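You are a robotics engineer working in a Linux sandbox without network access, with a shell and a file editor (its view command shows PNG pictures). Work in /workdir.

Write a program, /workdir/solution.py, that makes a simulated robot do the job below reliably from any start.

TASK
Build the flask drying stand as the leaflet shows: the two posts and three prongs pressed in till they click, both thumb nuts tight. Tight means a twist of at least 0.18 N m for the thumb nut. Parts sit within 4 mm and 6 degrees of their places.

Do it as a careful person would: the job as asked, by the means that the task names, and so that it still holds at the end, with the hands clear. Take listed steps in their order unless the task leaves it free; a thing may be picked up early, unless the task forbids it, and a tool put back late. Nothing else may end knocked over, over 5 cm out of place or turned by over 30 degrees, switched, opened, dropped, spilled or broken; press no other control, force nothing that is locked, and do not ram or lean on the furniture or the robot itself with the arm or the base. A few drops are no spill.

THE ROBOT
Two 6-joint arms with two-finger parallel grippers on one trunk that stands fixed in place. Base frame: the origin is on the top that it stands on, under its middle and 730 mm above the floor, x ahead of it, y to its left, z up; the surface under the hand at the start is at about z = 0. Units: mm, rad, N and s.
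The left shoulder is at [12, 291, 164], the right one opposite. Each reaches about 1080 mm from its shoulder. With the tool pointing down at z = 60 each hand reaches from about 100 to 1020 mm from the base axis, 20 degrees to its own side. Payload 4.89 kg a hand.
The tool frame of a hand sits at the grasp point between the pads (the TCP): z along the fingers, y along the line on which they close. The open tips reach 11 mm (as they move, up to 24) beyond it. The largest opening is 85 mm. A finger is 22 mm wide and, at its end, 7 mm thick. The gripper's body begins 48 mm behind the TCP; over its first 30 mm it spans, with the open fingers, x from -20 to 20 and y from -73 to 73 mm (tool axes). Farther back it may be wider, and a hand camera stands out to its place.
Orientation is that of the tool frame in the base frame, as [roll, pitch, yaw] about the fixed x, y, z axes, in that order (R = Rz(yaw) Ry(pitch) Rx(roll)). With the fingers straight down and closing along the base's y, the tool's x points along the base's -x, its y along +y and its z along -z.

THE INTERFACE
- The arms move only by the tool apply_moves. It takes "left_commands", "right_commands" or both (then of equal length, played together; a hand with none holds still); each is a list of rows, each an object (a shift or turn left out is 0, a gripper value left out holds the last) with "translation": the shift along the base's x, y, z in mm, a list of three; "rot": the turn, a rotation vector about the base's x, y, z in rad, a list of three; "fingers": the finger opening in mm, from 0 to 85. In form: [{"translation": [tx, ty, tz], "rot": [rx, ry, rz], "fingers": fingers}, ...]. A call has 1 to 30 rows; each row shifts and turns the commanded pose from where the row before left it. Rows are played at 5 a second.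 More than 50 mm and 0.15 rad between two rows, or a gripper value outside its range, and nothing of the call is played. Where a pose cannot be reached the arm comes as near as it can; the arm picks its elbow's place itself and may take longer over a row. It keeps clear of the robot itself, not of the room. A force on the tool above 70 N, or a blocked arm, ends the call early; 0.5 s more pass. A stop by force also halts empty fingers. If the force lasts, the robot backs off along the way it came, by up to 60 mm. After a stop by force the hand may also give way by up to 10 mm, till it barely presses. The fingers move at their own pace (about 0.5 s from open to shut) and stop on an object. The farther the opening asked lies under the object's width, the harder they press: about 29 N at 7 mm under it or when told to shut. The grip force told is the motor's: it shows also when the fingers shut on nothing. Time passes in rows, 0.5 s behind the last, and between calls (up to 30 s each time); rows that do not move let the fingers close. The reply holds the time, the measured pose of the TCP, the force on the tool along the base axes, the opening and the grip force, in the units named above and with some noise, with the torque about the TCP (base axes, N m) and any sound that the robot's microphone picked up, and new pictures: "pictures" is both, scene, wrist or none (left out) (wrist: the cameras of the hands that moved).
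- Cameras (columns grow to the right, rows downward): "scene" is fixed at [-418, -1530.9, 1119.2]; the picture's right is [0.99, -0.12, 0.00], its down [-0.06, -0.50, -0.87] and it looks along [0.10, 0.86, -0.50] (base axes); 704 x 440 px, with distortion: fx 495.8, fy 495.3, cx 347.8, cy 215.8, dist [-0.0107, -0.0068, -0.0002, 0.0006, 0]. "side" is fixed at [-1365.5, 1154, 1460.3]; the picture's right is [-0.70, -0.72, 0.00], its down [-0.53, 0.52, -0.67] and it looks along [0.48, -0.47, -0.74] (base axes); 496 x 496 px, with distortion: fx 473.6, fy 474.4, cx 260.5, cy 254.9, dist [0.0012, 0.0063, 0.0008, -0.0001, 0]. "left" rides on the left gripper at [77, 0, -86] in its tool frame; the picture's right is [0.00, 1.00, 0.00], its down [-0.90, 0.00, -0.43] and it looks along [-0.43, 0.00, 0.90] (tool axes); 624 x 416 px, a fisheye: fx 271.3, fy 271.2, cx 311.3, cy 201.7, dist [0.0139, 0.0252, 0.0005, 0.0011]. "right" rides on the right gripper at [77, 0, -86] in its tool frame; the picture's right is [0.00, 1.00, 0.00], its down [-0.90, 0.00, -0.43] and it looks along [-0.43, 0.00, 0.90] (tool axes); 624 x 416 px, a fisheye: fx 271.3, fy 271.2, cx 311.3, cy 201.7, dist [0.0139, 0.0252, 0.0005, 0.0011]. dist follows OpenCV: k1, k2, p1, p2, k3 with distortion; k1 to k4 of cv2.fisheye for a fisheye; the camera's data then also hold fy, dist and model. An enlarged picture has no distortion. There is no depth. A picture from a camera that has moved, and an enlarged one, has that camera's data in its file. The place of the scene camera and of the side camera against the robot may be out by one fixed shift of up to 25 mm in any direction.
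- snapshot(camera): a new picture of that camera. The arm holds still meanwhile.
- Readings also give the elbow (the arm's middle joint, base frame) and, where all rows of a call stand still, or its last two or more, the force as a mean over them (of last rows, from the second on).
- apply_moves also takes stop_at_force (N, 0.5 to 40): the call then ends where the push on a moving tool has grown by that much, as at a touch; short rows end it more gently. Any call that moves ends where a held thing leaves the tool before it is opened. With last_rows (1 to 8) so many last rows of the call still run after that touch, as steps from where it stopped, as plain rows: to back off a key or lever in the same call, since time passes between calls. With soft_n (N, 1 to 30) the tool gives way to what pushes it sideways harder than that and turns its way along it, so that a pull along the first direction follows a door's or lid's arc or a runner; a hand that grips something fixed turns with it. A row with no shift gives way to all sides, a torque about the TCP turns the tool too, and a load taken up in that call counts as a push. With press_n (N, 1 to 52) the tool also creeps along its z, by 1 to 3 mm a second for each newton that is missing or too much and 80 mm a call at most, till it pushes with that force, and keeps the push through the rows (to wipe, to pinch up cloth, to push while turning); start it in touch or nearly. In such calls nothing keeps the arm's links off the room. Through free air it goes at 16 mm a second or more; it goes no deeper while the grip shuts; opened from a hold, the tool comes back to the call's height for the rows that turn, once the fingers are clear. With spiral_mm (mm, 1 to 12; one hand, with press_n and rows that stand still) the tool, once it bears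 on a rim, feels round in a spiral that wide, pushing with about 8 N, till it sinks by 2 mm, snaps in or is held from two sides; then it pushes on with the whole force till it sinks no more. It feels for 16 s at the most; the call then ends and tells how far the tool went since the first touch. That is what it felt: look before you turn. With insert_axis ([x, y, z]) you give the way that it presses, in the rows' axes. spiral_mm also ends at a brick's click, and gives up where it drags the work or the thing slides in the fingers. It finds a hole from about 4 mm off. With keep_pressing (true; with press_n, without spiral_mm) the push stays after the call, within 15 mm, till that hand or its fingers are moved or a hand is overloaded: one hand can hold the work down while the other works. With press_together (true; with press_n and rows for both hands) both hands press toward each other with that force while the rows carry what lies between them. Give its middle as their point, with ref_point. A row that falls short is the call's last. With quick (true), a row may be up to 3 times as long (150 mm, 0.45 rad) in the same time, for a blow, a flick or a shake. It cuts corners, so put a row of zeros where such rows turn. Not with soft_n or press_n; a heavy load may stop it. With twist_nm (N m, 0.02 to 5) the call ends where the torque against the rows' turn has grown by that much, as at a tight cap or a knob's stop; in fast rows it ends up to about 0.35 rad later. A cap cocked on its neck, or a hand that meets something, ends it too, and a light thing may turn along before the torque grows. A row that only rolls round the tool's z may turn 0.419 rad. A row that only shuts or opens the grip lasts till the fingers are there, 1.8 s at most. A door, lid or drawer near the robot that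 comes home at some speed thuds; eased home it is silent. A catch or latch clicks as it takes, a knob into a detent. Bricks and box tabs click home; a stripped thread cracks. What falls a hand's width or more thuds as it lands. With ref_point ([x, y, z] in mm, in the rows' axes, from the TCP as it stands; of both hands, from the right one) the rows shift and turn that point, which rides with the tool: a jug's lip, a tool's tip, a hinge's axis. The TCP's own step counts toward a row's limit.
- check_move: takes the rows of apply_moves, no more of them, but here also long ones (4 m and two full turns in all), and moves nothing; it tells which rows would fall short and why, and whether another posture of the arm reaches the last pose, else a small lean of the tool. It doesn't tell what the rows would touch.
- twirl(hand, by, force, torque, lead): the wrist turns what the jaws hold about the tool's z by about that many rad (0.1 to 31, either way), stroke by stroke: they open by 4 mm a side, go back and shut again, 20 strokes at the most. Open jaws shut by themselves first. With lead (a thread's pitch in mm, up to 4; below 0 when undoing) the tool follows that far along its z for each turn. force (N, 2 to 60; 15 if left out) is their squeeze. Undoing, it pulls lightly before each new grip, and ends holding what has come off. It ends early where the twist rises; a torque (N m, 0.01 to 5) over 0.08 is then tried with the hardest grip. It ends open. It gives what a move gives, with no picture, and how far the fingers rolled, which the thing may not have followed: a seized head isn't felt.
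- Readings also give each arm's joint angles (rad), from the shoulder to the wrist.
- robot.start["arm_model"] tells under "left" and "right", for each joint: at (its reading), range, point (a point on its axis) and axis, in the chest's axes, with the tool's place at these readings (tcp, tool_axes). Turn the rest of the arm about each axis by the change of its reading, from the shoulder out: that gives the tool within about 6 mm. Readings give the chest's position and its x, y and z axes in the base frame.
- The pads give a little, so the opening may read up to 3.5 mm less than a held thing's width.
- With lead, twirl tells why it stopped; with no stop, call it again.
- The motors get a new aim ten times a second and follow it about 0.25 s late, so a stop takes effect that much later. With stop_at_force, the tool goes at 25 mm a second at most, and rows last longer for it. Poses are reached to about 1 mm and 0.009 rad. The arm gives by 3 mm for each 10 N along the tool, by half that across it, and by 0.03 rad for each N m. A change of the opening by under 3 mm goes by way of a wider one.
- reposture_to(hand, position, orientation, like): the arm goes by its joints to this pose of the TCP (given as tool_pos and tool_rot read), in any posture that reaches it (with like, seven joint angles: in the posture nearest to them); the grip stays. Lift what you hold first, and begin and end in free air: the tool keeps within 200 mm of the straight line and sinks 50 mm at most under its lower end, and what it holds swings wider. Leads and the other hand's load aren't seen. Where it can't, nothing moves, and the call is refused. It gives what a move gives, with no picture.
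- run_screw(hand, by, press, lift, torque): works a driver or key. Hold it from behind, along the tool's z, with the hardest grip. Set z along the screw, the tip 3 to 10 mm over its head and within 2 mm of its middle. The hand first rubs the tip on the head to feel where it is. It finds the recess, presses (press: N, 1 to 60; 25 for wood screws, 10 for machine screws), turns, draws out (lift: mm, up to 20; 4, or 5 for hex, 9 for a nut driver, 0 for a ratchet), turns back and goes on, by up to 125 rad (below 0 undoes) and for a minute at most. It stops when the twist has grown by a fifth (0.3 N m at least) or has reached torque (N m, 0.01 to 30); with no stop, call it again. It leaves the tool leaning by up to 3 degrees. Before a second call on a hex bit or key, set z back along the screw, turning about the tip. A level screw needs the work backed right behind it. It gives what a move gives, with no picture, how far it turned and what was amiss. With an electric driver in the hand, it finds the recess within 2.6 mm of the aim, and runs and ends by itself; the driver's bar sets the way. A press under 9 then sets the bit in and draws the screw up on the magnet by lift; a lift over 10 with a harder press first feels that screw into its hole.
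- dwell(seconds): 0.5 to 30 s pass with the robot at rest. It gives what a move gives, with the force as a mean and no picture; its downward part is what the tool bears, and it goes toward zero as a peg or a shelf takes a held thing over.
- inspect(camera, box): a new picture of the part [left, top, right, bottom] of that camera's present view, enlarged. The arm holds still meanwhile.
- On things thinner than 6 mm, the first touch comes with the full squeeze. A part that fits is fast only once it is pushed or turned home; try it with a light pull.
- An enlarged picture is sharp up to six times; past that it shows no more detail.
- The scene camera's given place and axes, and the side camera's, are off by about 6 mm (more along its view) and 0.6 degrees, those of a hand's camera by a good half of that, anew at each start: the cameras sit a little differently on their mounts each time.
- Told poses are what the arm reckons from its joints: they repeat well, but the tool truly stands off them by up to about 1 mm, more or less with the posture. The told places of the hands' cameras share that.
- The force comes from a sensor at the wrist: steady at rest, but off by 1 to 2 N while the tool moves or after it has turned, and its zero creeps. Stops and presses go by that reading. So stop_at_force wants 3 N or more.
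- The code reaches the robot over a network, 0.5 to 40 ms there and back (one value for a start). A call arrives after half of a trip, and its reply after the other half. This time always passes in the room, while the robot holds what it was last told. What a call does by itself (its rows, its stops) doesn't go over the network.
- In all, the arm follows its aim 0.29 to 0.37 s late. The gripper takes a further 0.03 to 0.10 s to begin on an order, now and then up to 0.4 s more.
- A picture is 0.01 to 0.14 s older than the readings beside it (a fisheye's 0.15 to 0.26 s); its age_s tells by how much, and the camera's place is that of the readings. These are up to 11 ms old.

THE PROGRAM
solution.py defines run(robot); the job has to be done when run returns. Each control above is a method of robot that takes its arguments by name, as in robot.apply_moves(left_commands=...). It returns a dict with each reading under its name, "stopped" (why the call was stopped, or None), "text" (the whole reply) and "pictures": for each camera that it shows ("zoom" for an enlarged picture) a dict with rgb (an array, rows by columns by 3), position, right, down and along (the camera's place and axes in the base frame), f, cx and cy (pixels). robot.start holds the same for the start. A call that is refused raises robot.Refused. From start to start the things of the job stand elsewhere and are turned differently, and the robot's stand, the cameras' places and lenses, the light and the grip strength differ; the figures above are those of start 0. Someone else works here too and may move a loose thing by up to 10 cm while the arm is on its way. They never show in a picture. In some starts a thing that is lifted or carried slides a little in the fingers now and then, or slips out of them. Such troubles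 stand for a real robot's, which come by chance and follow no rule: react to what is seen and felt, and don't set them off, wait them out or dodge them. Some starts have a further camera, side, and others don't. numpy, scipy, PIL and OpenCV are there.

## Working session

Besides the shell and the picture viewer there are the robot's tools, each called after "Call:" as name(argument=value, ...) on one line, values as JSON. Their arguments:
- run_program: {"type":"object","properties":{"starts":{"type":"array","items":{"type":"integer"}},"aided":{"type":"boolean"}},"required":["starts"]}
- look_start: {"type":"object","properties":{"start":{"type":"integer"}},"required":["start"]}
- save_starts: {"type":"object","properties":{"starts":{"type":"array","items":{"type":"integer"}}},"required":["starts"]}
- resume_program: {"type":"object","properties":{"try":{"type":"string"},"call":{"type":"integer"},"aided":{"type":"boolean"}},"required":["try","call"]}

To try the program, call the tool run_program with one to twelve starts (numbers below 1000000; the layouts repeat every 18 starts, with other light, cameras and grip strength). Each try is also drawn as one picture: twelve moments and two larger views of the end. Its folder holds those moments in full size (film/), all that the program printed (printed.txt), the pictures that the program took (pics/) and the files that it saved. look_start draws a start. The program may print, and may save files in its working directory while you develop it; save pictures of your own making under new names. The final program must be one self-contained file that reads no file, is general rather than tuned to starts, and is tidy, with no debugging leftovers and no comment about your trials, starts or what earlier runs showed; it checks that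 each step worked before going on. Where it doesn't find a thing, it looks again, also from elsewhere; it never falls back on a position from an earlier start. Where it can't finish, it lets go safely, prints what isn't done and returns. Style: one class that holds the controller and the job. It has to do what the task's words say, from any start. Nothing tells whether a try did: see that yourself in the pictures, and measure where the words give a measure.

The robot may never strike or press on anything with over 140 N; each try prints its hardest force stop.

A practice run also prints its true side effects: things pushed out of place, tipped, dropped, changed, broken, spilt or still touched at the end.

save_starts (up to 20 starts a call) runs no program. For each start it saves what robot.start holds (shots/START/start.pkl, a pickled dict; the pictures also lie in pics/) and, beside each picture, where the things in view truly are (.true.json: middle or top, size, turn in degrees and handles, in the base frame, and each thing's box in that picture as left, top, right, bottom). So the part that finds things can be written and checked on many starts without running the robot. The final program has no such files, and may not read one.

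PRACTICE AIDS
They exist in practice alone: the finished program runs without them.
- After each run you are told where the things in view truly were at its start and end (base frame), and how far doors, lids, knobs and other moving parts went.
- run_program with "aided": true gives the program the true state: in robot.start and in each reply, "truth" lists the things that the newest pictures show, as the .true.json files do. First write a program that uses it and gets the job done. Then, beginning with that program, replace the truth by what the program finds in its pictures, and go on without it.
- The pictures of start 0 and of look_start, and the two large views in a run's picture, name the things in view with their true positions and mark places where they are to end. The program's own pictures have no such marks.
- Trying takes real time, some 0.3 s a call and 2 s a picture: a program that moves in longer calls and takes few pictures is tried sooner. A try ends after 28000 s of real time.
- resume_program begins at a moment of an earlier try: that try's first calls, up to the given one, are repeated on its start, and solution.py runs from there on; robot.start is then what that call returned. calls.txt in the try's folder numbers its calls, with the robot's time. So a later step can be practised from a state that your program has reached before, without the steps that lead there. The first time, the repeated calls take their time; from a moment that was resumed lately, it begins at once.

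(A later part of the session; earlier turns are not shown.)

```bash
cd /workdir && cat src/b_vision.py src/c_motion.py
```

```text
# ---------------------------------------------------------------- pictures

def camera_pose(view, error=None):
    """The camera's true pose: the told one, mended by its mount error (mm and mrad, tool axes)."""
    error = view.error if error is None else error
    axes = view.tool[:3, :3]
    pose = turn(*(axes @ error[3:] / 1000)) @ view.told
    pose[:3, 3] = view.told[:3, 3] + axes @ error[:3]
    return pose


def lens_radius(view, angle):
    k1, k2, k3, k4 = view.lens
    square = angle * angle
    return angle * (1 + square * (k1 + square * (k2 + square * (k3 + square * k4))))


def project(view, points, camera=None):
    """Pixels (column, row) of points in the base frame."""
    camera = camera_pose(view) if camera is None else camera
    local = (points - camera[:3, 3]) @ camera[:3, :3]
    if view.lens is None:
        scale = 1 / np.maximum(local[..., 2], 1e-3)
    else:
        radius = np.hypot(local[..., 0], local[..., 1]) + 1e-9
        scale = lens_radius(view, np.arctan2(radius, local[..., 2])) / radius
    return local[..., :2] * scale[..., None] * view.focal + view.centre


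def rays_of(view, pixels):
    """Unit directions, in the base frame, in which a fisheye picture's pixels look."""
    flat = (pixels - view.centre) / view.focal
    angles = np.linspace(0, 1.5, 200)
    angle = np.interp(length(flat), lens_radius(view, angles), angles)[..., None]
    return np.concatenate([unit(flat) * np.sin(angle), np.cos(angle)], axis=-1) @ camera_pose(view)[:3, :3].T


def in_picture(view, pixels, border=2.0):
    height, width = view.size
    inside = ((pixels >= border) & (pixels <= np.array([width, height]) - 1 - border)).all(axis=-1)
    return inside if view.lens is None else inside & (length(pixels - view.centre) < 305)


def distance_to_hit(origin, rays, pose, blocks):
    """How far each ray goes till it meets one of a thing's blocks, taken as boxes; inf if never."""
    reach, result = span(blocks), np.full(len(rays), np.inf)
    towards = pose[:3, 3] - origin
    near = np.flatnonzero(rays @ towards > np.sqrt(max(towards @ towards - reach ** 2, 0)) - 1e9 * (length(towards) < reach))
    start, step = -towards @ pose[:3, :3], 1 / (rays[near] @ pose[:3, :3] + 1e-12)
    for x, y, low, high, half_x, half_y, _ in blocks:
        first = ([x - half_x, y - half_y, low] - start) * step
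        second = ([x + half_x, y + half_y, high] - start) * step
        enter, leave = np.minimum(first, second).max(axis=1), np.maximum(first, second).min(axis=1)
        result[near] = np.where((enter < leave) & (enter > 0), np.minimum(result[near], enter), result[near])
    return result


def free_sight(view, rays, occluders):
    """How far one sees along each ray; nothing counts as seen in front of the hand's own fingers."""
    origin = camera_pose(view)[:3, 3]
    towards = view.spheres[:, :3] - origin
    along = rays @ towards.T
    touch = np.sqrt(np.maximum(length(towards) ** 2 - view.spheres[:, 3] ** 2, 1.0))
    depth = np.where(along > touch, along - view.spheres[:, 3], np.inf).min(axis=1)
    for pose, blocks in occluders:
        depth = np.minimum(depth, distance_to_hit(origin, rays, pose, blocks))
    return np.where(np.isfinite(distance_to_hit(origin, rays, view.tool, view.fingers)), 0.0, depth)


def finger_blocks(gap):
    """The outline of the gripper as its camera sees it, in the tool frame."""
    tip, half = finger_reach(gap), gap / 2
    blocks = [block(0, 0, -105, -46, 22, 48)]
    for side in (-1, 1):
        blocks += [block(0, side * (half + 4), tip - 40, tip + 1, 12, 5),
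                   block(0, side * (half + 10), tip - 44, tip - 12, 12, 6),
                   block(0, side * (half + 17), tip - 75, tip - 36, 17, 20),
                   block(0, side * (42 + 0.2 * gap), -90, tip - 56, 21, 30)]
    return blocks


def in_sight(view, points, occluders):
    towards = points - camera_pose(view)[:3, 3]
    return in_picture(view, project(view, points)) & (free_sight(view, unit(towards), occluders) > length(towards) - 0.3)


WOOD = np.array([1.246, 1.0, 0.712], np.float32)


def table_colour(rgb):
    """The colour of the table's wood in a picture, or None if too little of it shows."""
    pixels = rgb[::3, ::3].reshape(-1, 3).astype(np.float32) + 8
    red, green, blue = pixels.T
    wood = pixels[(red > 1.12 * green) & (green > 1.2 * blue) & (red > 60)]
    return np.median(wood, axis=0) if len(wood) > 0.04 * len(pixels) else None


def ramp(values, low, high):
    return np.clip((values - low) / (high - low), 0, 1)


def colour_maps(image):
    """For each colour name, how much each pixel of a balanced picture is of it."""
    red, green, blue = np.log(image).transpose(2, 0, 1)
    light = (red + green + blue) / 3
    maps = {'green': ramp(green - np.maximum(red, blue), 0.06, 0.18),
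            'blue': ramp(blue - np.maximum(red, green), 0.1, 0.28)}
    plain, warm = (1 - maps['green']) * (1 - maps['blue']), ramp(red - blue, 0.18, 0.36)
    maps['wood'] = plain * warm * ramp(light, -1.2, -0.8)
    maps['pale'] = plain * (1 - warm) * ramp(light, -0.7, -0.35)
    maps['dark'] = plain * ramp(-light, 0.5, 0.85)
    maps['not green'] = 1 - maps['green']
    maps['deep'] = np.max([maps['green'], maps['blue'], maps['dark']], axis=0)
    return maps


def match(view, probes, occluders, area, yaws, cell=3.0):
    """Lays probes on the table in all these places and yaws; gives the best few as (score, pose)."""
    reach = int(max(abs(spots[:, :2]).sum(axis=1).max() for _, spots in probes) / cell) + 2
    xs, ys = (np.arange(low, high + cell, cell) for low, high in (area[:2], area[2:]))
    wide = [np.arange(-reach, len(axis) + reach) * cell + axis[0] for axis in (xs, ys)]
    height, width = view.size
    coarse = np.stack(np.meshgrid(np.arange(0, width + 3, 3.0), np.arange(0, height + 3, 3.0)), axis=-1)
    depth = free_sight(view, rays_of(view, coarse).reshape(-1, 3), occluders).reshape(coarse.shape[:2])
    levels, layers = {}, {}

    def layer(colour, level):
        """The colour at this height as the real part, whether it is in sight as the imaginary part."""
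        if level not in levels:
            plane = np.stack(np.broadcast_arrays(wide[0][:, None], wide[1], level), axis=-1)
            pixels = project(view, plane).astype(np.float32)
            limit = cv2.remap(depth.astype(np.float32), pixels / 3, None, cv2.INTER_NEAREST)
            levels[level] = pixels, in_picture(view, pixels) & (limit > length(plane - camera_pose(view)[:3, 3]) - 3)
        if (colour, level) not in layers:
            pixels, seen = levels[level]
            layers[colour, level] = (cv2.remap(view.colours[colour], pixels, None, cv2.INTER_LINEAR) + 1j) * seen
        return layers[colour, level]

    scores = np.zeros((len(yaws), len(xs), len(ys)), np.float32)
    for score, yaw in zip(scores, yaws):
        shares, sight = [], 0.0
        for colour, spots in probes:
            total = np.zeros(score.shape, np.complex64)
            for x, y, z in carry(turn(z=yaw), spots):
                i, j = reach + round(x / cell), reach + round(y / cell)
                total += layer(colour, round(z / cell) * cell)[i:i + len(xs), j:j + len(ys)]
            shares.append((total.real + 0.25) / (total.imag + 0.5) if len(spots) > 1 else total.real)
            sight = sight + total.imag / len(spots) / len(probes)
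        score[:] = (np.mean(shares, axis=0) + np.min(shares, axis=0)) / 2 * ramp(sight, 0.3, 0.65)
    found = []
    for _ in range(3):
        k, i, j = np.unravel_index(scores.argmax(), scores.shape)
        best, near = scores[k, i, j], int(15 / cell)
        rows, columns = slice(max(0, i - near), i + near + 1), slice(max(0, j - near), j + near + 1)
        turned = (np.asarray(yaws) - yaws[k] + np.pi) % (2 * np.pi) - np.pi
        weights = np.maximum(scores[:, rows, columns] - best + 0.06, 0) * (abs(turned) < 0.25)[:, None, None]
        weights /= weights.sum()
        x, y = weights.sum(axis=(0, 2)) @ xs[rows], weights.sum(axis=(0, 1)) @ ys[columns]
        found.append((float(best), shift(x, y) @ turn(z=yaws[k] + weights.sum(axis=(1, 2)) @ turned)))
        scores[:, rows, columns] = 0
    return found


CUES = {
    'dark': lambda r, g, b: -(r + g + b) / 3,
    'white': lambda r, g, b: b,
    'gap in white': lambda r, g, b: -b,
    'green': lambda r, g, b: 2.4 * (g - r) / (r + g + b + 0.4),
    'gap in green': lambda r, g, b: 2 * (r - g),
    'blue': lambda r, g, b: 1.8 * (b - r) / (r + g + b + 0.4),
    'cool': lambda r, g, b: 2.4 * (b - r) / (r + g + b + 0.4),
}
RESTING = [8, 8, 0.6, 0.003, 0.003, 0.08]
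ROUGH = [8, 8, 8, 0.008, 0.008, 0.08]
HELD = [1.5, 0.3, 3, 0.004, 0.04, 0.004]
STEP_FILTER = np.arange(-4, 5) * np.exp(-np.arange(-4, 5) ** 2 / 8.0)
STEP_FILTER = (STEP_FILTER / STEP_FILTER[5:].sum()).astype(np.float32)[None]


def outline_samples(view, corners):
    """Points along the outline of a convex body as the camera sees it, and the way on from each."""
    camera = camera_pose(view)
    towards = unit(corners - camera[:3, 3])
    ahead = unit(towards.mean(axis=0))
    side = unit(np.cross(ahead, camera[:3, 1]))
    flat = towards @ np.c_[side, np.cross(ahead, side)] / np.maximum(towards @ ahead, 0.05)[:, None]
    order = cv2.convexHull((1000 * flat).astype(np.float32), returnPoints=False)[:, 0]
    first, second = corners[order], corners[np.roll(order, -1)]
    walked = np.r_[0, np.cumsum(length(towards[np.roll(order, -1)] - towards[order]))]
    count = int(np.clip(walked[-1] * view.focal[0] / 3, 8, 120))
    at = (np.arange(count) + 0.5) * walked[-1] / count
    index = np.searchsorted(walked, at) - 1
    share = (at - walked[index]) / (walked[index + 1] - walked[index])
    return first[index] + share[:, None] * (second - first)[index], unit(second - first)[index]


def measure_edges(view, edges, pose, occluders, radius):
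    """Looks across each outline, this many mm each way, for the step that its cue names."""
    parts = [outline_samples(view, carry(pose, corners)) for corners, _ in edges]
    group = np.repeat(np.arange(len(edges)), [len(spots) for spots, _ in parts])
    spots, ways = (np.vstack(column) for column in zip(*parts))
    share = 1 / np.bincount(group)[group]
    seen = in_sight(view, spots, occluders)
    if not seen.any():
        return None
    spots, ways, group, share = spots[seen], ways[seen], group[seen], share[seen]
    pixels = project(view, spots)
    tangent = unit(project(view, spots + 0.2 * ways) - pixels)
    normal = tangent[:, ::-1] * [1, -1]
    middles = np.array([carry(pose, corners).mean(axis=0) for corners, _ in edges])[group]
    normal *= np.sign(((pixels - project(view, spots + 0.02 * (middles - spots))) * normal).sum(axis=1))[:, None]
    scale = view.focal[0] / length(spots - camera_pose(view)[:3, 3])
    window = np.maximum(radius * scale, 1.6)
    pace = np.maximum(0.5, np.maximum(window / 18, scale / 12))
    offsets = pace[:, None] * np.arange(-24, 25)
    across = pixels[:, None] + offsets[..., None] * normal[:, None]
    profile = sum(cv2.remap(view.image, (across + side * (pace[:, None] * tangent)[:, None]).astype(np.float32), None,
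                            cv2.INTER_LINEAR, borderMode=cv2.BORDER_REPLICATE) for side in (-2, 0, 2)) / 3
    steps = np.zeros(offsets.shape, np.float32)
    for index in np.unique(group):
        colours, cue = profile[group == index], edges[index][1]
        if cue is None:
            steps[group == index] = length(cv2.filter2D(colours, -1, STEP_FILTER)) / 1.2
        else:
            steps[group == index] = -cv2.filter2D(CUES[cue](*colours.transpose(2, 0, 1)), -1, STEP_FILTER)
    liking = np.where(abs(offsets) <= window[:, None], 1 - 0.4 * (offsets / window[:, None]) ** 2, 0)
    peaks = (steps >= np.roll(steps, 1, axis=1)) & (steps >= np.roll(steps, -1, axis=1))
    best, each = np.clip((steps * liking * peaks).argmax(axis=1), 1, 47), np.arange(len(spots))
    before, strength, after = (steps[each, best + step] for step in (-1, 0, 1))
    offset = offsets[each, best] + pace * np.clip((after - before) / (4 * strength - 2 * (before + after) + 1e-6), -1, 1)
    found = (strength > 0.07) & (abs(offset) <= window + 0.5)
    return SimpleNamespace(view=view, spots=carry(inverse(pose), spots), normal=normal, scale=scale, found=found,
                           target=pixels + offset[:, None] * normal, share=share / len(edges), group=group,
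                           weight=found * ramp(strength, 0.04, 0.25))


def fit_pose(views, edges, guess, spread, occluders, frame=None, radii=(5, 3, 2, 1.2, 0.8, 0.8), mount=None):
    """Shifts and turns a thing till its outlines lie on the edges in the views.

    spread: how far it may be from the guess along and about the axes of frame (mm, rad).
    mount: if given, the camera's mount error is fitted too, starting from this value.
    """
    frame = shift(*guess[:3, 3]) if frame is None else frame
    within = inverse(frame) @ guess
    spread = np.r_[spread, [] if mount is None else [8, 8, 12, 10, 10, 10]]
    state = np.zeros(len(spread))

    def pose_at(state):
        change = state * spread
        return frame @ shift(*change[:3]) @ turn(*change[3:6]) @ within

    def misses(state, found):
        error = None if mount is None else mount + (state * spread)[6:]
        pose = pose_at(state)
        return np.concatenate([((project(one.view, carry(pose, one.spots), camera_pose(one.view, error)) - one.target)
                                * one.normal).sum(axis=1) / one.scale for one in found])

    for radius in radii:
        found = [measure_edges(view, edges, pose_at(state), occluders, radius) for view in views]
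        found = [one for one in found if one is not None]
        if not found:
            return SimpleNamespace(pose=guess, quality=0.0, seen=0.0, mount=mount)
        scale, weight, share = (np.concatenate([getattr(one, key) for one in found]) for key in ('scale', 'weight', 'share'))
        noise = 0.1 + 0.3 / scale
        for _ in range(3):
            miss = misses(state, found)
            slopes = np.stack([misses(state + 1e-3 * step, found) - miss for step in np.eye(len(state))], axis=1) / 1e-3
            trust = weight * np.sqrt(share * len(edges)) / noise ** 2 / (1 + (miss / np.maximum(noise, radius / 4)) ** 2) ** 2
            knowledge = (slopes.T * trust) @ slopes + np.eye(len(state))
            state = state - np.linalg.solve(knowledge, (slopes.T * trust) @ miss + state)
        if mount is not None:
            for view in views:
                view.error = mount + (state * spread)[6:]
    good = np.concatenate([one.found for one in found]) & (abs(misses(state, found)) < 0.25 + 2 * noise)
    return SimpleNamespace(pose=pose_at(state), quality=float(share @ good / share.sum()), seen=float(share.sum() / len(views)),
                           mount=views[0].error, doubt=np.sqrt(np.diag(np.linalg.inv(knowledge))) * spread)


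class StandBuilder:
    """The controller and the job."""

    def __init__(self, robot):
        self.robot = robot
        self.readings = robot.start
        self.catches = 0
        self.random = np.random.default_rng(0)
        self.things = {name: SimpleNamespace(name=name, kind=KINDS[name.split()[0]], pose=None, carrier=None,
                                             found=False, done=False) for name in NAMES}
        for name, pose in IN_HOLDER.items():
            self.things[name].pose, self.things[name].carrier, self.things[name].found = pose, 'holder', True
        self.mount_error = {hand: np.zeros(6) for hand in HANDS}
        self.calibrated = set()
        self.table_colour = {}

    # ------------------------------------------------------------ state

    def call(self, control, **arguments):
        """Works a control; keeps the readings, and count of the catches that were heard to snap in or pop out."""
        reply = getattr(self.robot, control)(**arguments)
        if 'left_tool_pos' in reply:
            self.readings = reply
        heard = str(reply.get('heard') or '')
        self.catches += heard.count('snap') - heard.count('pop')
        return reply

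    def tool(self, hand):
        pose = shift(*self.readings[hand + '_tool_pos'])
        pose[:3, :3] = Rotation.from_euler('xyz', self.readings[hand + '_tool_rot']).as_matrix()
        return pose

    def joints(self, hand):
        return np.delete(self.readings[hand + '_joint angles'], 2)

    def gap(self, hand):
        return float(np.clip(self.readings[hand + '_finger_gap'], 0, 85))

    def pose_of(self, thing):
        """A thing's pose in the base frame; thing.pose counts from its carrier, a hand or another thing."""
        if thing.carrier is None:
            return thing.pose
        if thing.carrier in HANDS:
            return self.tool(thing.carrier) @ thing.pose
        return self.pose_of(self.things[thing.carrier]) @ thing.pose

    def put(self, thing, pose, carrier=None):
        """Notes that a thing is at this pose of the base frame and rides on that carrier."""
        thing.carrier, thing.pose, thing.found = carrier, np.eye(4), True
        thing.pose = inverse(self.pose_of(thing)) @ pose

    def lose(self, thing):
        """Notes that a thing has to be looked for again, first on the table under its last place."""
        pose = self.pose_of(thing)
        self.put(thing, shift(z=-carry(pose, thing.kind.corners)[:, 2].min()) @ pose)
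        thing.found = thing.done = False

    def held_by(self, hand):
        return next((thing for thing in self.things.values() if thing.carrier == hand), None)

    def standing(self):
        """The known things that are in no hand."""
        return [thing for thing in self.things.values() if self.known(thing) and thing.carrier not in HANDS]

    def robot_spheres(self, hand, joints=None):
        """Middles and radii of the spheres that cover an arm and its hand."""
        poses, arm = forward(hand, self.joints(hand) if joints is None else joints)
        spheres = hand_spheres(self.gap(hand))
        return np.vstack([arm[0], carry(poses[0], spheres[:, :3])]), np.r_[ARM_RADII, spheres[:, 3]]

    # ------------------------------------------------------------ room to move

    def load_of(self, hand):
        thing = self.held_by(hand)
        return None if thing is None else spheres_of(thing.kind, thing.pose)

    def rooms(self, hand, joints, gap, load=None, handled=None, floor=0.0, other=None):
        """The room left beyond the safety margins (below 0: too close); a row for each hazard, a column for each posture.

        The first row is that of the shoulder's housing, which no posture but the swing can mend.
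        load: spheres of a held thing in the tool frame. handled: name of the thing that is taken or let go.
        floor: least height of hand and load. other: the other arm's joints; without them only its pedestal counts.
        """
        joints = np.atleast_2d(joints)
        if not np.isfinite(joints).all():
            return np.full((1, len(joints)), -np.inf)
        poses, arm = forward(hand, joints)
        spheres = hand_spheres(gap) if load is None else np.vstack([hand_spheres(gap), load])
        middles = np.concatenate([arm, carry(poses, spheres[:, :3])], axis=1)
        radii = np.r_[ARM_RADII, spheres[:, 3]]
        margins = np.where(radii > 30, 14.0, np.where(radii > 10, 7.0, 1.0))
        margins[:UPPER_PARTS] = 3.0
        others, other_radii = self.robot_spheres(other_hand(hand), other)
        count = PEDESTAL if other is None else None
        gripper = len(ARM_RADII) + 4
        apart = np.where(np.arange(len(radii)) < len(ARM_RADII) + len(hand_spheres(gap)), 28.0, -8.0 if handled else 20.0)
        wide = radii + apart
        rooms = [
            np.full(len(joints), np.inf),
            gaps_between(middles[:, WRIST_PARTS:], wide[WRIST_PARTS:], arm[:, :UPPER_PARTS], radii[:UPPER_PARTS]) + 1,
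            gaps_between(middles[:, gripper:], wide[gripper:], arm[:, FOREARM_PARTS], radii[FOREARM_PARTS]) - 2,
            gaps_between(middles, wide, others[:count], other_radii[:count]),
            gaps_between(middles, radii + apart.clip(6, 14), MAST[:, :3], MAST[:, 3]),
            (middles[:, UPPER_PARTS:, 2] - (radii + margins)[UPPER_PARTS:]).min(axis=1) - floor,
        ]
        low = np.flatnonzero((middles[..., 2] - radii).min(axis=0) < 320)
        low = low[low >= PEDESTAL]
        for pose, blocks, name in self.obstacles():
            chosen = low if name != handled else low[(radii[low] > 14) & (load is None)]
            chosen = chosen[(length(middles[:, chosen] - pose[:3, 3]) - radii[chosen]).min(axis=0) < span(blocks) + 40]
            distance = distance_to_blocks(middles[:, chosen], pose, blocks) - (radii + margins)[chosen]
            rooms[0] = np.minimum(rooms[0], distance[:, chosen < HOUSING].min(axis=1, initial=np.inf))
            rooms.append(distance[:, chosen >= HOUSING].min(axis=1, initial=np.inf) - 8 * (name == 'leaflet'))
        return np.array(rooms)

    def slack(self, hand, poses, handled=None):
        """For each tool pose, the least room that the hand has with its present load and the other arm as it stands."""
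        return self.rooms(hand, joints_for(hand, poses), self.gap(hand), self.load_of(hand), handled,
                          other=self.joints(other_hand(hand))).min(axis=0)

    def obstacles(self):
        """Pose, blocks and name of all that is in the way, with stand-ins for tall things not yet found."""
        found = [(self.pose_of(thing), thing.kind.blocks, thing.name) for thing in self.standing()]
        return found + [(np.eye(4), zone, 'unknown') for name, zone in UNSEEN_ZONES.items()
                        if self.things[name].pose is None]

    def route(self, hand, end, other, tries):
        """Legs of joint angles to a posture, above the low things and past the other arm's posture; or None.

        It gives the other arm and the mast a wide berth if it can, and nothing less room than its two ends do.
        """
        start, gap, load = self.joints(hand), self.gap(hand), self.load_of(hand)

        def room(postures):
            return self.rooms(hand, postures, gap, load, floor=TRAVEL_FLOOR, other=other)

        def leg(first, last):
            return np.linspace(first, last, 2 + int(abs(last - first).max() / 0.035))

        if abs(end - start).max() < 0.03:
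            return []
        direct = room(leg(start, end))
        at_ends = direct[:, [0, -1]].min(axis=1, keepdims=True) - 1
        if (direct[:, -1] < np.minimum(-3, direct[:, 0])).any() or direct[0].min() < min(0, at_ends[0, 0]):
            return None
        for berth, attempt in product((30, 0), range(tries // 2)):
            least = np.minimum(at_ends, berth * np.isin(np.arange(len(direct)), (3, 4))[:, None])
            spread = np.array([0.3, 0.3, 0.4, 0.0, 0.1, 0.8]) * min(1.5, 0.2 + 5 * attempt / tries)
            stops = [start]
            for share in () if attempt == 0 else (self.random.uniform(0.3, 0.7),) if attempt % 2 else (0.1, 0.9):
                change = self.random.normal(size=6) * spread - self.random.uniform(0, 0.4) * np.array([0, 0.4, 0.6, 0, 0, 0])
                change[3] = change[1] + change[2]
                stops.append(np.clip(start + share * (end - start) + change, JOINT_LOW + 0.1, JOINT_HIGH - 0.1))
            stops.append(end)
            legs = [leg(first, last) for first, last in zip(stops, stops[1:])]
            if all((room(postures) >= least).all() for postures in (stops, np.vstack(legs)[::5], *legs)):
                return legs
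        return None

    def ways_to(self, hand, postures):
        """Routes for both arms: the idle one clear of all these postures, then the hand to the last; or None."""
        idle = other_hand(hand)
        poses, arm = forward(hand, postures)
        spheres = hand_spheres(85)
        middles, radii = np.concatenate([arm, carry(poses, spheres[:, :3])], axis=1), np.r_[ARM_RADII, spheres[:, 3]]
        parkings, failures = PARKINGS + [self.joints(idle)], 0
        gaps = [gaps_between(middles, radii, *(part[PEDESTAL:] for part in self.robot_spheres(idle, parked))).min()
                for parked in parkings]
        liking = np.minimum(gaps, 100) - np.arange(len(parkings))
        liking[-1] += 45 * (parkings[-1][0] < -1)
        for index in np.argsort(-liking):
            if failures < 3 and gaps[index] > 28:
                aside = self.route(idle, parkings[index], self.joints(hand), 30)
                legs = None if aside is None else self.route(hand, postures[-1], parkings[index], 200)
                if legs is not None:
                    return SimpleNamespace(routes={idle: aside, hand: legs}, gap=gaps[index])
                failures += aside is not None
        return None

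    # ------------------------------------------------------------ moving

    def play(self, hand, poses, rest=0, speed=1.0, **options):
        """Moves the tool through closely spaced poses in few rows; tells why it stopped short, or None."""
        rows, last = [], self.tool(hand)
        for pose, following in zip(poses, list(poses[1:]) + [None]):
            if following is None or (length(following[:3, 3] - last[:3, 3]) > 45 * speed
                                     or length(rotation_between(last, following)) > 0.14):
                rows.append(row(pose[:3, 3] - last[:3, 3], rotation_between(last, pose)))
                last = pose
        rows += [row()] * rest
        for first in range(0, len(rows), 30):
            stopped = self.call('apply_moves', **{hand + '_commands': rows[first:first + 30]}, **options)['stopped']
            if stopped:
                return stopped
        for _ in range(2):
            if length(self.tool(hand)[:3, 3] - last[:3, 3]) < 6:
                return None
            self.call('dwell', seconds=0.5)
        return 'it fell short'

    def move(self, hand, pose, **options):
        return self.play(hand, straight(self.tool(hand), pose)[1:], **options)

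    def set_gap(self, hand, gap):
        self.call('apply_moves', **{hand + '_commands': [{'fingers': float(gap)}] * 2})

    def lowest(self, pose, gap, load=None):
        spheres = hand_spheres(gap) if load is None else np.vstack([hand_spheres(gap), load])
        return (carry(pose, spheres[:, :3])[:, 2] - spheres[:, 3]).min()

    def drawn_back(self, pose, gap, load=None):
        """The pose drawn back along the tool till hand and load are above the low things."""
        rise = max(0.0, TRAVEL_FLOOR + 12 - self.lowest(pose, gap, load))
        return pose @ shift(z=-rise / max(0.4, -pose[2, 2]))

    def must(self, stopped):
        if stopped:
            raise RuntimeError(f'a move ended early: {stopped}')

    def rise(self, hand):
        """Takes the hand up out of the low things, the way that leaves most room."""
        here, gap, load = self.tool(hand), self.gap(hand), self.load_of(hand)
        missing = TRAVEL_FLOOR + 12 - self.lowest(here, gap, load)
        if missing > 6:
            ends = [self.drawn_back(here, gap, load), shift(z=missing) @ here]
            rooms = [self.slack(hand, straight(here, end)).clip(max=0).mean() for end in ends]
            self.must(self.move(hand, ends[int(rooms[1] > rooms[0])]))

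    def follow(self, ways):
        for hand, legs in ways.routes.items():
            for postures in legs:
                self.must(self.play(hand, forward(hand, postures)[0][1:], rest=2 * (postures is legs[-1])))

    def reach(self, hand, postures):
        """Goes to the last of these postures with the other arm clear of them all; tells whether there was a way."""
        self.rise(hand)
        ways = self.ways_to(hand, postures) if np.isfinite(postures).all() else None
        if ways is not None:
            self.follow(ways)
        return ways is not None
```

```bash
cd /workdir && cat src/d_see.py src/e_find.py src/f_plan.py
```

```text
    # ------------------------------------------------------------ seeing

    def view_from(self, hand, picture):
        told = shift(*picture['position'])
        told[:3, :3] = np.c_[picture['right'], picture['down'], picture['along']]
        fisheye = picture.get('model') == 'fisheye'
        if fisheye:
            colour = table_colour(picture['rgb'])
            self.table_colour[hand] = self.table_colour.get(hand, 140 * WOOD) if colour is None else colour
        image = (cv2.GaussianBlur(picture['rgb'].astype(np.float32), (0, 0), 0.6) + 8) * (WOOD / self.table_colour[hand])
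        own, other = (np.column_stack(self.robot_spheres(name)) for name in (hand, other_hand(hand)))
        return SimpleNamespace(
            hand=hand, told=told, tool=self.tool(hand), error=self.mount_error[hand], size=image.shape[:2],
            focal=np.array([picture['f'], picture.get('fy', picture['f'])]), centre=np.array([picture['cx'], picture['cy']]),
            lens=picture['dist'] if fisheye else None, image=image, colours=colour_maps(image) if fisheye else None,
            spheres=np.vstack([own[:WRIST_PARTS], other, MAST]) + [0, 0, 0, 4], fingers=finger_blocks(self.gap(hand)))

    def snapshot(self, hand):
        return self.view_from(hand, self.call('snapshot', camera=hand)['pictures'][hand])

    def enlarge(self, view, spots):
        """An enlarged picture of these points, or the view itself where that would gain little."""
        pixels = project(view, spots)
        low, high = pixels.min(axis=0), pixels.max(axis=0)
        size = max((high - low).max() + 16, 70)
        if size > 280:
            return view
        corner = np.clip((low + high - size) / 2, 0, np.array(view.size[::-1]) - size)
        box = [int(value) for value in (*corner, *(corner.astype(int) + int(size)))]
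        return self.view_from(view.hand, self.call('inspect', camera=view.hand, box=box)['pictures']['zoom'])

    def riders(self, thing):
        return [other for other in self.things.values() if other.carrier == thing.name]

    def occluders(self, *left_out):
        return [(self.pose_of(thing), thing.kind.blocks) for thing in self.things.values()
                if self.known(thing) and thing.found and not any(thing is other for other in left_out)]

    def known(self, thing):
        return thing.pose is not None and (thing.carrier not in self.things or self.known(self.things[thing.carrier]))

    def probes_of(self, thing, view):
        """A thing's probes with those of what rides on it, less those that the riders hide."""
        riders, groups = self.riders(thing), {}
        for part in [thing] + riders:
            for index, (colour, spots) in enumerate(part.kind.probes):
                spots = spots if part is thing else carry(part.pose, spots)
                if riders and self.known(thing):
                    towards = carry(thing.pose, spots) - camera_pose(view)[:3, 3]
                    hits = [distance_to_hit(camera_pose(view)[:3, 3], unit(towards), self.pose_of(rider), rider.kind.blocks)
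                            for rider in riders if rider is not part]
                    spots = spots[np.min(hits + [length(towards)], axis=0) >= length(towards)]
                groups.setdefault((part.name.split()[0], index, colour), []).extend(spots)
        return [(key[2], np.array(spots)) for key, spots in groups.items() if len(spots) > 1]

    def edges_of(self, thing):
        """A thing's outlines; the holder, wood on wood, is told by those of its pegs."""
        return thing.kind.edges or [(carry(rider.pose, corners), cue) for rider in self.riders(thing)
                                    for corners, cue in rider.kind.edges]

    def candidates(self, thing, view, reach=None):
        """Poses on the table at which the view shows a thing's colours, best first; reach: about its last place."""
        probes, found = self.probes_of(thing, view), []
        if reach is None or thing.pose is None:
            area, close = TABLE, False
        else:
            x, y = self.pose_of(thing)[:2, 3]
            area, close = (x - reach, x + reach, y - reach, y + reach), reach < 30
        occluders = self.occluders(thing, *self.riders(thing))
        for rest in [self.pose_of(thing)] if close else thing.kind.rests:
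            if close:
                rest = shift(-x, -y) @ rest
            upright = abs(rest[2, 2]) > 0.9
            yaws = np.arange(0, 2 * np.pi / (thing.kind.turns if upright else 1), np.radians(4.5))
            if close or thing.name == 'leaflet':
                yaws = np.arange(-3, 4) * 0.03 if close else np.arange(-2.1, -1.0, 0.035)
            if thing.kind.turns > 4 and upright:
                yaws = [0.0]
            laid = [(colour, carry(rest, spots)) for colour, spots in probes]
            if thing.kind.edges and thing.carrier is None:
                level = turn(z=np.arctan2(rest[1, 0], rest[0, 0]) if upright else np.arctan2(rest[1, 2], rest[0, 2]))
                colour, spots = surround(thing.kind, level.T @ rest)
                laid.append((colour, carry(level, spots)))
            cell = 2.0 if close else 4.0 if span(thing.kind.blocks) > 140 else 3.0
            found += [(score, place @ rest) for score, place in match(view, laid, occluders, area, yaws, cell)]
        return sorted(found, key=lambda one: -one[0])

    def fit(self, thing, views, guess, spread=RESTING, **options):
        own = [] if thing.kind.edges else self.riders(thing)
        edges = thing.kind.side_edges if thing.carrier in HANDS else self.edges_of(thing)
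        return fit_pose(views, edges, guess, spread, self.occluders(thing, *own), **options)

    def outline(self, thing, pose):
        return carry(pose, np.vstack([corners for corners, _ in self.edges_of(thing)]))

    def share_in_sight(self, thing, view):
        occluders = self.occluders(thing, *([] if thing.kind.edges else self.riders(thing)))
        return in_sight(view, self.outline(thing, self.pose_of(thing)), occluders).mean()

    def taken(self, thing, pose):
        """Whether another thing already stands where this one would."""
        middle = carry(pose, [thing.kind.middle])
        return any(distance_to_blocks(middle, self.pose_of(other), other.kind.blocks)[0] < 4 for other in self.standing()
                   if other.found and other is not thing and other.carrier != thing.name)

    def on_seat(self, thing, view):
        """Looks whether a lost part has come to rest on its own seat; notes it if so."""
        if thing.pose is None or thing.name not in SEATS:
            return False
        last, seat = thing.pose, self.things['base'].pose @ SEATS[thing.name]
        if length((last - seat)[:2, 3]) < 40:
            self.put(thing, seat, 'base')
            if self.refit(thing, view, 5):
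                return True
            thing.pose, thing.carrier, thing.found = last, None, False
        return False

    def spot(self, thing, view, reach=None):
        """Looks for a thing on the table, within reach of its last place or anywhere; notes it if it shows."""
        if reach is None and self.on_seat(thing, view):
            return True
        best, least = None, 0.62
        for score, guess in self.candidates(thing, view, reach)[:3]:
            if score < 0.7 or self.taken(thing, guess):
                continue
            if not self.edges_of(thing):
                best = guess
                break
            fit = self.fit(thing, [self.enlarge(view, self.outline(thing, guess))], guess,
                           RESTING if view.hand in self.calibrated else ROUGH, radii=(8, 5, 3, 2, 1.2, 0.8))
            if view.hand not in self.calibrated:
                fit.pose = shift(*fit.pose[:2, 3]) @ turn(z=np.arctan2(fit.pose[1, 0], fit.pose[0, 0]))
            if fit.seen > 0.5 and fit.quality > least:
                best, least = fit.pose, fit.quality
            if least > 0.85:
                break
        if best is not None:
            self.put(thing, best)
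        return best is not None

    def refit(self, thing, view, reach=np.inf):
        """Measures a thing that is within reach of where it is thought to be; tells whether it shows there."""
        pose = self.pose_of(thing)
        fit = self.fit(thing, [self.enlarge(view, self.outline(thing, pose))], pose)
        shows = fit.seen > 0.25 and fit.quality > 0.62 and length((fit.pose - pose)[:3, 3]) < reach
        if shows:
            self.put(thing, fit.pose, thing.carrier)
        return shows

    def track(self, thing, view):
        """Measures a known thing afresh, also if it or its carrier has been moved; tells whether it shows."""
        if thing.carrier is None:
            return self.refit(thing, view) or self.spot(thing, view, 25) or self.spot(thing, view, 130)
        return self.refit(thing, view, 3) or (self.track(self.things[thing.carrier], view) and self.refit(thing, view))

    def watch(self, view, but):
        """Notes where loose things near the hand have been moved to."""
        for thing in self.standing():
            if (thing.carrier is None and thing is not but and self.edges_of(thing)
                    and length(thing.pose[:2, 3] - view.tool[:2, 3]) < 380 and self.share_in_sight(thing, view) > 0.7
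                    and self.candidates(thing, view, 12)[0][0] < 0.65):
                self.spot(thing, view, 130)

    def views_over(self, hand, place, heights):
        """Postures, a turn apart all round, from which the hand's camera looks down on a place."""
        poses = np.array([shift(*place[:2], heights[index % len(heights)]) @ turn(z=index * np.pi / 4) @ DOWN @ shift(x=-45)
                          for index in range(8)])
        postures = [joints for joints in joints_for(hand, poses) if self.rooms(hand, joints, 85).min() > 0]
        return sorted(postures, key=lambda joints: abs(joints[5] - np.copysign(3, self.joints(hand)[5])))

    def lookouts(self, things):
        """Hands and postures to look for things from: over their last places first, then over the whole table."""
        hands = sorted(HANDS, key=lambda hand: hand != self.hand_at_work())
        for thing in things:
            if thing.pose is not None:
                views = [(hand, joints) for hand in hands for joints in self.views_over(hand, thing.pose[:3, 3], [330])[::3]]
                yield from views[:3]
        for places, hand in product((LOOKOUTS[:2], LOOKOUTS[2:]), hands):
            for x, y, yaw in places:
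                side = MIRROR[hand][1]
                yield hand, joints_for(hand, shift(x, side * y, 430) @ turn(z=side * np.radians(yaw)) @ DOWN)[0]

    def search(self, *things):
        """Looks over the table from one place after another till these things are found; tells whether they are."""
        for hand, joints in self.lookouts([thing for thing in things if not thing.found]):
            if all(thing.found for thing in things):
                break
            if self.reach(hand, [joints]):
                view = self.snapshot(hand)
                for thing in things:
                    if not thing.found:
                        self.spot(thing, view)
        return all(thing.found for thing in things)

    def find(self, thing):
        """Makes sure that there is a place to go to for a thing."""
        if thing.carrier == 'holder' and not self.search(self.things['holder']):
            self.lose(thing)
        if not self.search(thing):
            raise RuntimeError(f'the {thing.name} is nowhere to be seen')

    def calibrate(self, hand):
        """Finds how a hand's camera sits on its mount, from views of the base all round."""
        base, views = self.things['base'], []
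        self.find(base)
        postures = self.views_over(hand, base.pose[:3, 3], [235, 370])
        for index in np.unique(np.linspace(0, len(postures) - 1, min(5, len(postures))).round()).astype(int):
            if self.reach(hand, [postures[index]]):
                view = self.snapshot(hand)
                score, pose = self.candidates(base, view, 130)[0]
                if score > 0.75:
                    views = views if length((pose - base.pose)[:2, 3]) < 20 else []
                    views.append(self.enlarge(view, self.outline(base, pose)))
                    base.pose = pose
        if len(views) >= 3:
            fit = self.fit(base, views, base.pose, [8, 8, 0.2, 0.002, 0.002, 0.05], mount=np.zeros(6),
                           radii=(12, 10, 8, 5, 3, 2, 1.2, 0.8, 0.8))
            if fit.quality > 0.8:
                self.put(base, fit.pose)
                self.mount_error[hand] = fit.mount
                self.calibrated.add(hand)
                return
        self.lose(base)
        raise RuntimeError(f'the views of the base from the {hand} hand do not agree')

    # ------------------------------------------------------------ planning

    def hand_at_work(self):
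        return max(HANDS, key=lambda hand: self.joints(hand)[0])

    def stance(self, hand, thing, contact, grip, hover):
        """The way down to a tool pose at which the thing is taken or let go, and its cost; None if there is no room."""
        gap, load = thing.kind.width + OPENING, spheres_of(thing.kind, inverse(grip))
        above = shift(z=hover) @ contact
        top = self.drawn_back(above, thing.kind.width, load)
        low, high = joints_for(hand, straight(contact, above, 20)), joints_for(hand, straight(above, top, 30))
        room = self.rooms(hand, low, gap, handled=thing.name).min()
        if room >= 0:
            room = min(room, self.rooms(hand, high, gap, load, handled=thing.name).min())
        if room < 0:
            return None
        postures = np.vstack([low, high])
        cramped = np.maximum(0, 0.3 - np.minimum(postures - JOINT_LOW, JOINT_HIGH - postures).min(axis=0)).sum()
        return SimpleNamespace(hand=hand, contact=contact, above=above, top=top, postures=postures, grip=grip,
                               cost=4 * np.arccos(np.clip(-contact[2, 2], -1, 1)) + 2 * cramped)

    def taking(self, hand, thing, grip):
        """The stance for a grip; the hand's bulk is kept on the side of the stand, where the table is known."""
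        pose = self.pose_of(thing)
        contact = pose @ grip
        hover = carry(pose, thing.kind.corners)[:, 2].max() + 12 - self.lowest(contact, thing.kind.width)
        stance = self.stance(hand, thing, contact, grip, max(30, hover))
        if stance:
            outward = (pose - self.things['base'].pose)[:2, 3]
            bulk = carry(contact, hand_spheres(thing.kind.width)[:, :3])[:, :2] - pose[:2, 3]
            stance.cost += ramp(length(outward), 250, 400) * max(0, (bulk @ unit(outward)).max() - 30) / 60
        return stance

    def settings(self, hand, thing, grip, seat, roll):
        """The stances to set a thing, so gripped, on its seat, the best first; roll: the wrist's angle before."""
        stances = []
        if thing.kind is KINDS['nut'] and seat[2, 3] > PLATE_TOP and grip[2, 2] > -0.995:
            return []
        for spin in np.arange(thing.kind.turns) * 2 * np.pi / thing.kind.turns:
            stance = self.stance(hand, thing, seat @ turn(z=spin) @ grip, grip, thing.kind.lead_in + 10)
            if stance:
                camera = carry(inverse(self.things['base'].pose) @ stance.above, [[77, 0, -86]])[0]
                stance.cost += 0.1 * abs(stance.postures[0, 5] - roll) + length(camera[:2]) / 200
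                stance.spin = turn(z=spin)
                stances.append(stance)
        return sorted(stances, key=lambda stance: stance.cost)

    def grips(self, thing):
        """Tool poses in the thing's frame with level pads that stay off what it rests on, each with its cost."""
        pose, shape = self.pose_of(thing), thing.kind
        floor = carry(pose, shape.corners)[:, 2].min() + 2.5
        for spot, spin, tilt in product(range(len(shape.spots)), np.arange(shape.turns) * 2 * np.pi / shape.turns, TILTS):
            tool = pose @ shift(*shape.spots[spot]) @ turn(z=spin) @ turn(y=tilt) @ DOWN
            if abs(tool[2, 1]) < 0.1 and tool[2, 2] < -0.45:
                lowest = carry(tool, points([-11, 11], [0], [finger_reach(shape.width)]))[:, 2].min()
                grip = inverse(pose) @ shift(z=max(0, floor - lowest)) @ tool
                yield 0.4 * ((spot + 1) // 2), 4 * abs(tilt) + 4 * np.arccos(min(1, -tool[2, 2])), grip

    def plan(self, thing, seat):
        """The cheapest stance to take a thing such that it can then be set on its seat, or None."""
        best = None
        for offset, slant, grip in sorted(self.grips(thing), key=lambda one: one[0] + one[1]):
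            if best and best.cost < offset + slant:
                break
            for hand in HANDS:
                taking = self.taking(hand, thing, grip)
                if taking is None or (best and best.cost < offset + taking.cost):
                    continue
                for setting in self.settings(hand, thing, grip, seat, taking.postures[0, 5])[:1]:
                    taking.cost += offset + setting.cost + 0.2 * (hand != self.hand_at_work())
                    if best is None or taking.cost < best.cost:
                        taking.ways = self.ways_to(hand, taking.postures)
                        if taking.ways:
                            taking.cost += 2 * (1 - ramp(taking.ways.gap, 28, 90))
                            best = min(best or taking, taking, key=lambda stance: stance.cost)
        return best

    def free_places(self, thing):
        """Places on the table near the stand, within easy reach and clear of other things; the best first."""
        places = points(np.arange(180, 481, 30.0), np.arange(-330, 331, 30.0), [10])
        room = np.min([distance_to_blocks(places, self.pose_of(other), other.kind.blocks)
                       for other in self.standing() if other is not thing], axis=0)
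        for spot, radius in ((SHOULDER, 200), (SHOULDER * MIRROR['left'], 200), (np.zeros(2), 130)):
            room = np.minimum(room, length(places[:, :2] - spot[:2]) - radius)
        room -= length(thing.kind.corners[:, :2]).max()
        order = np.argsort(-np.minimum(room, 70) + 0.02 * length(places[:, :2] - [330, 0]))
        return [shift(*places[index, :2]) for index in order[:24:4] if room[index] > 15]
```

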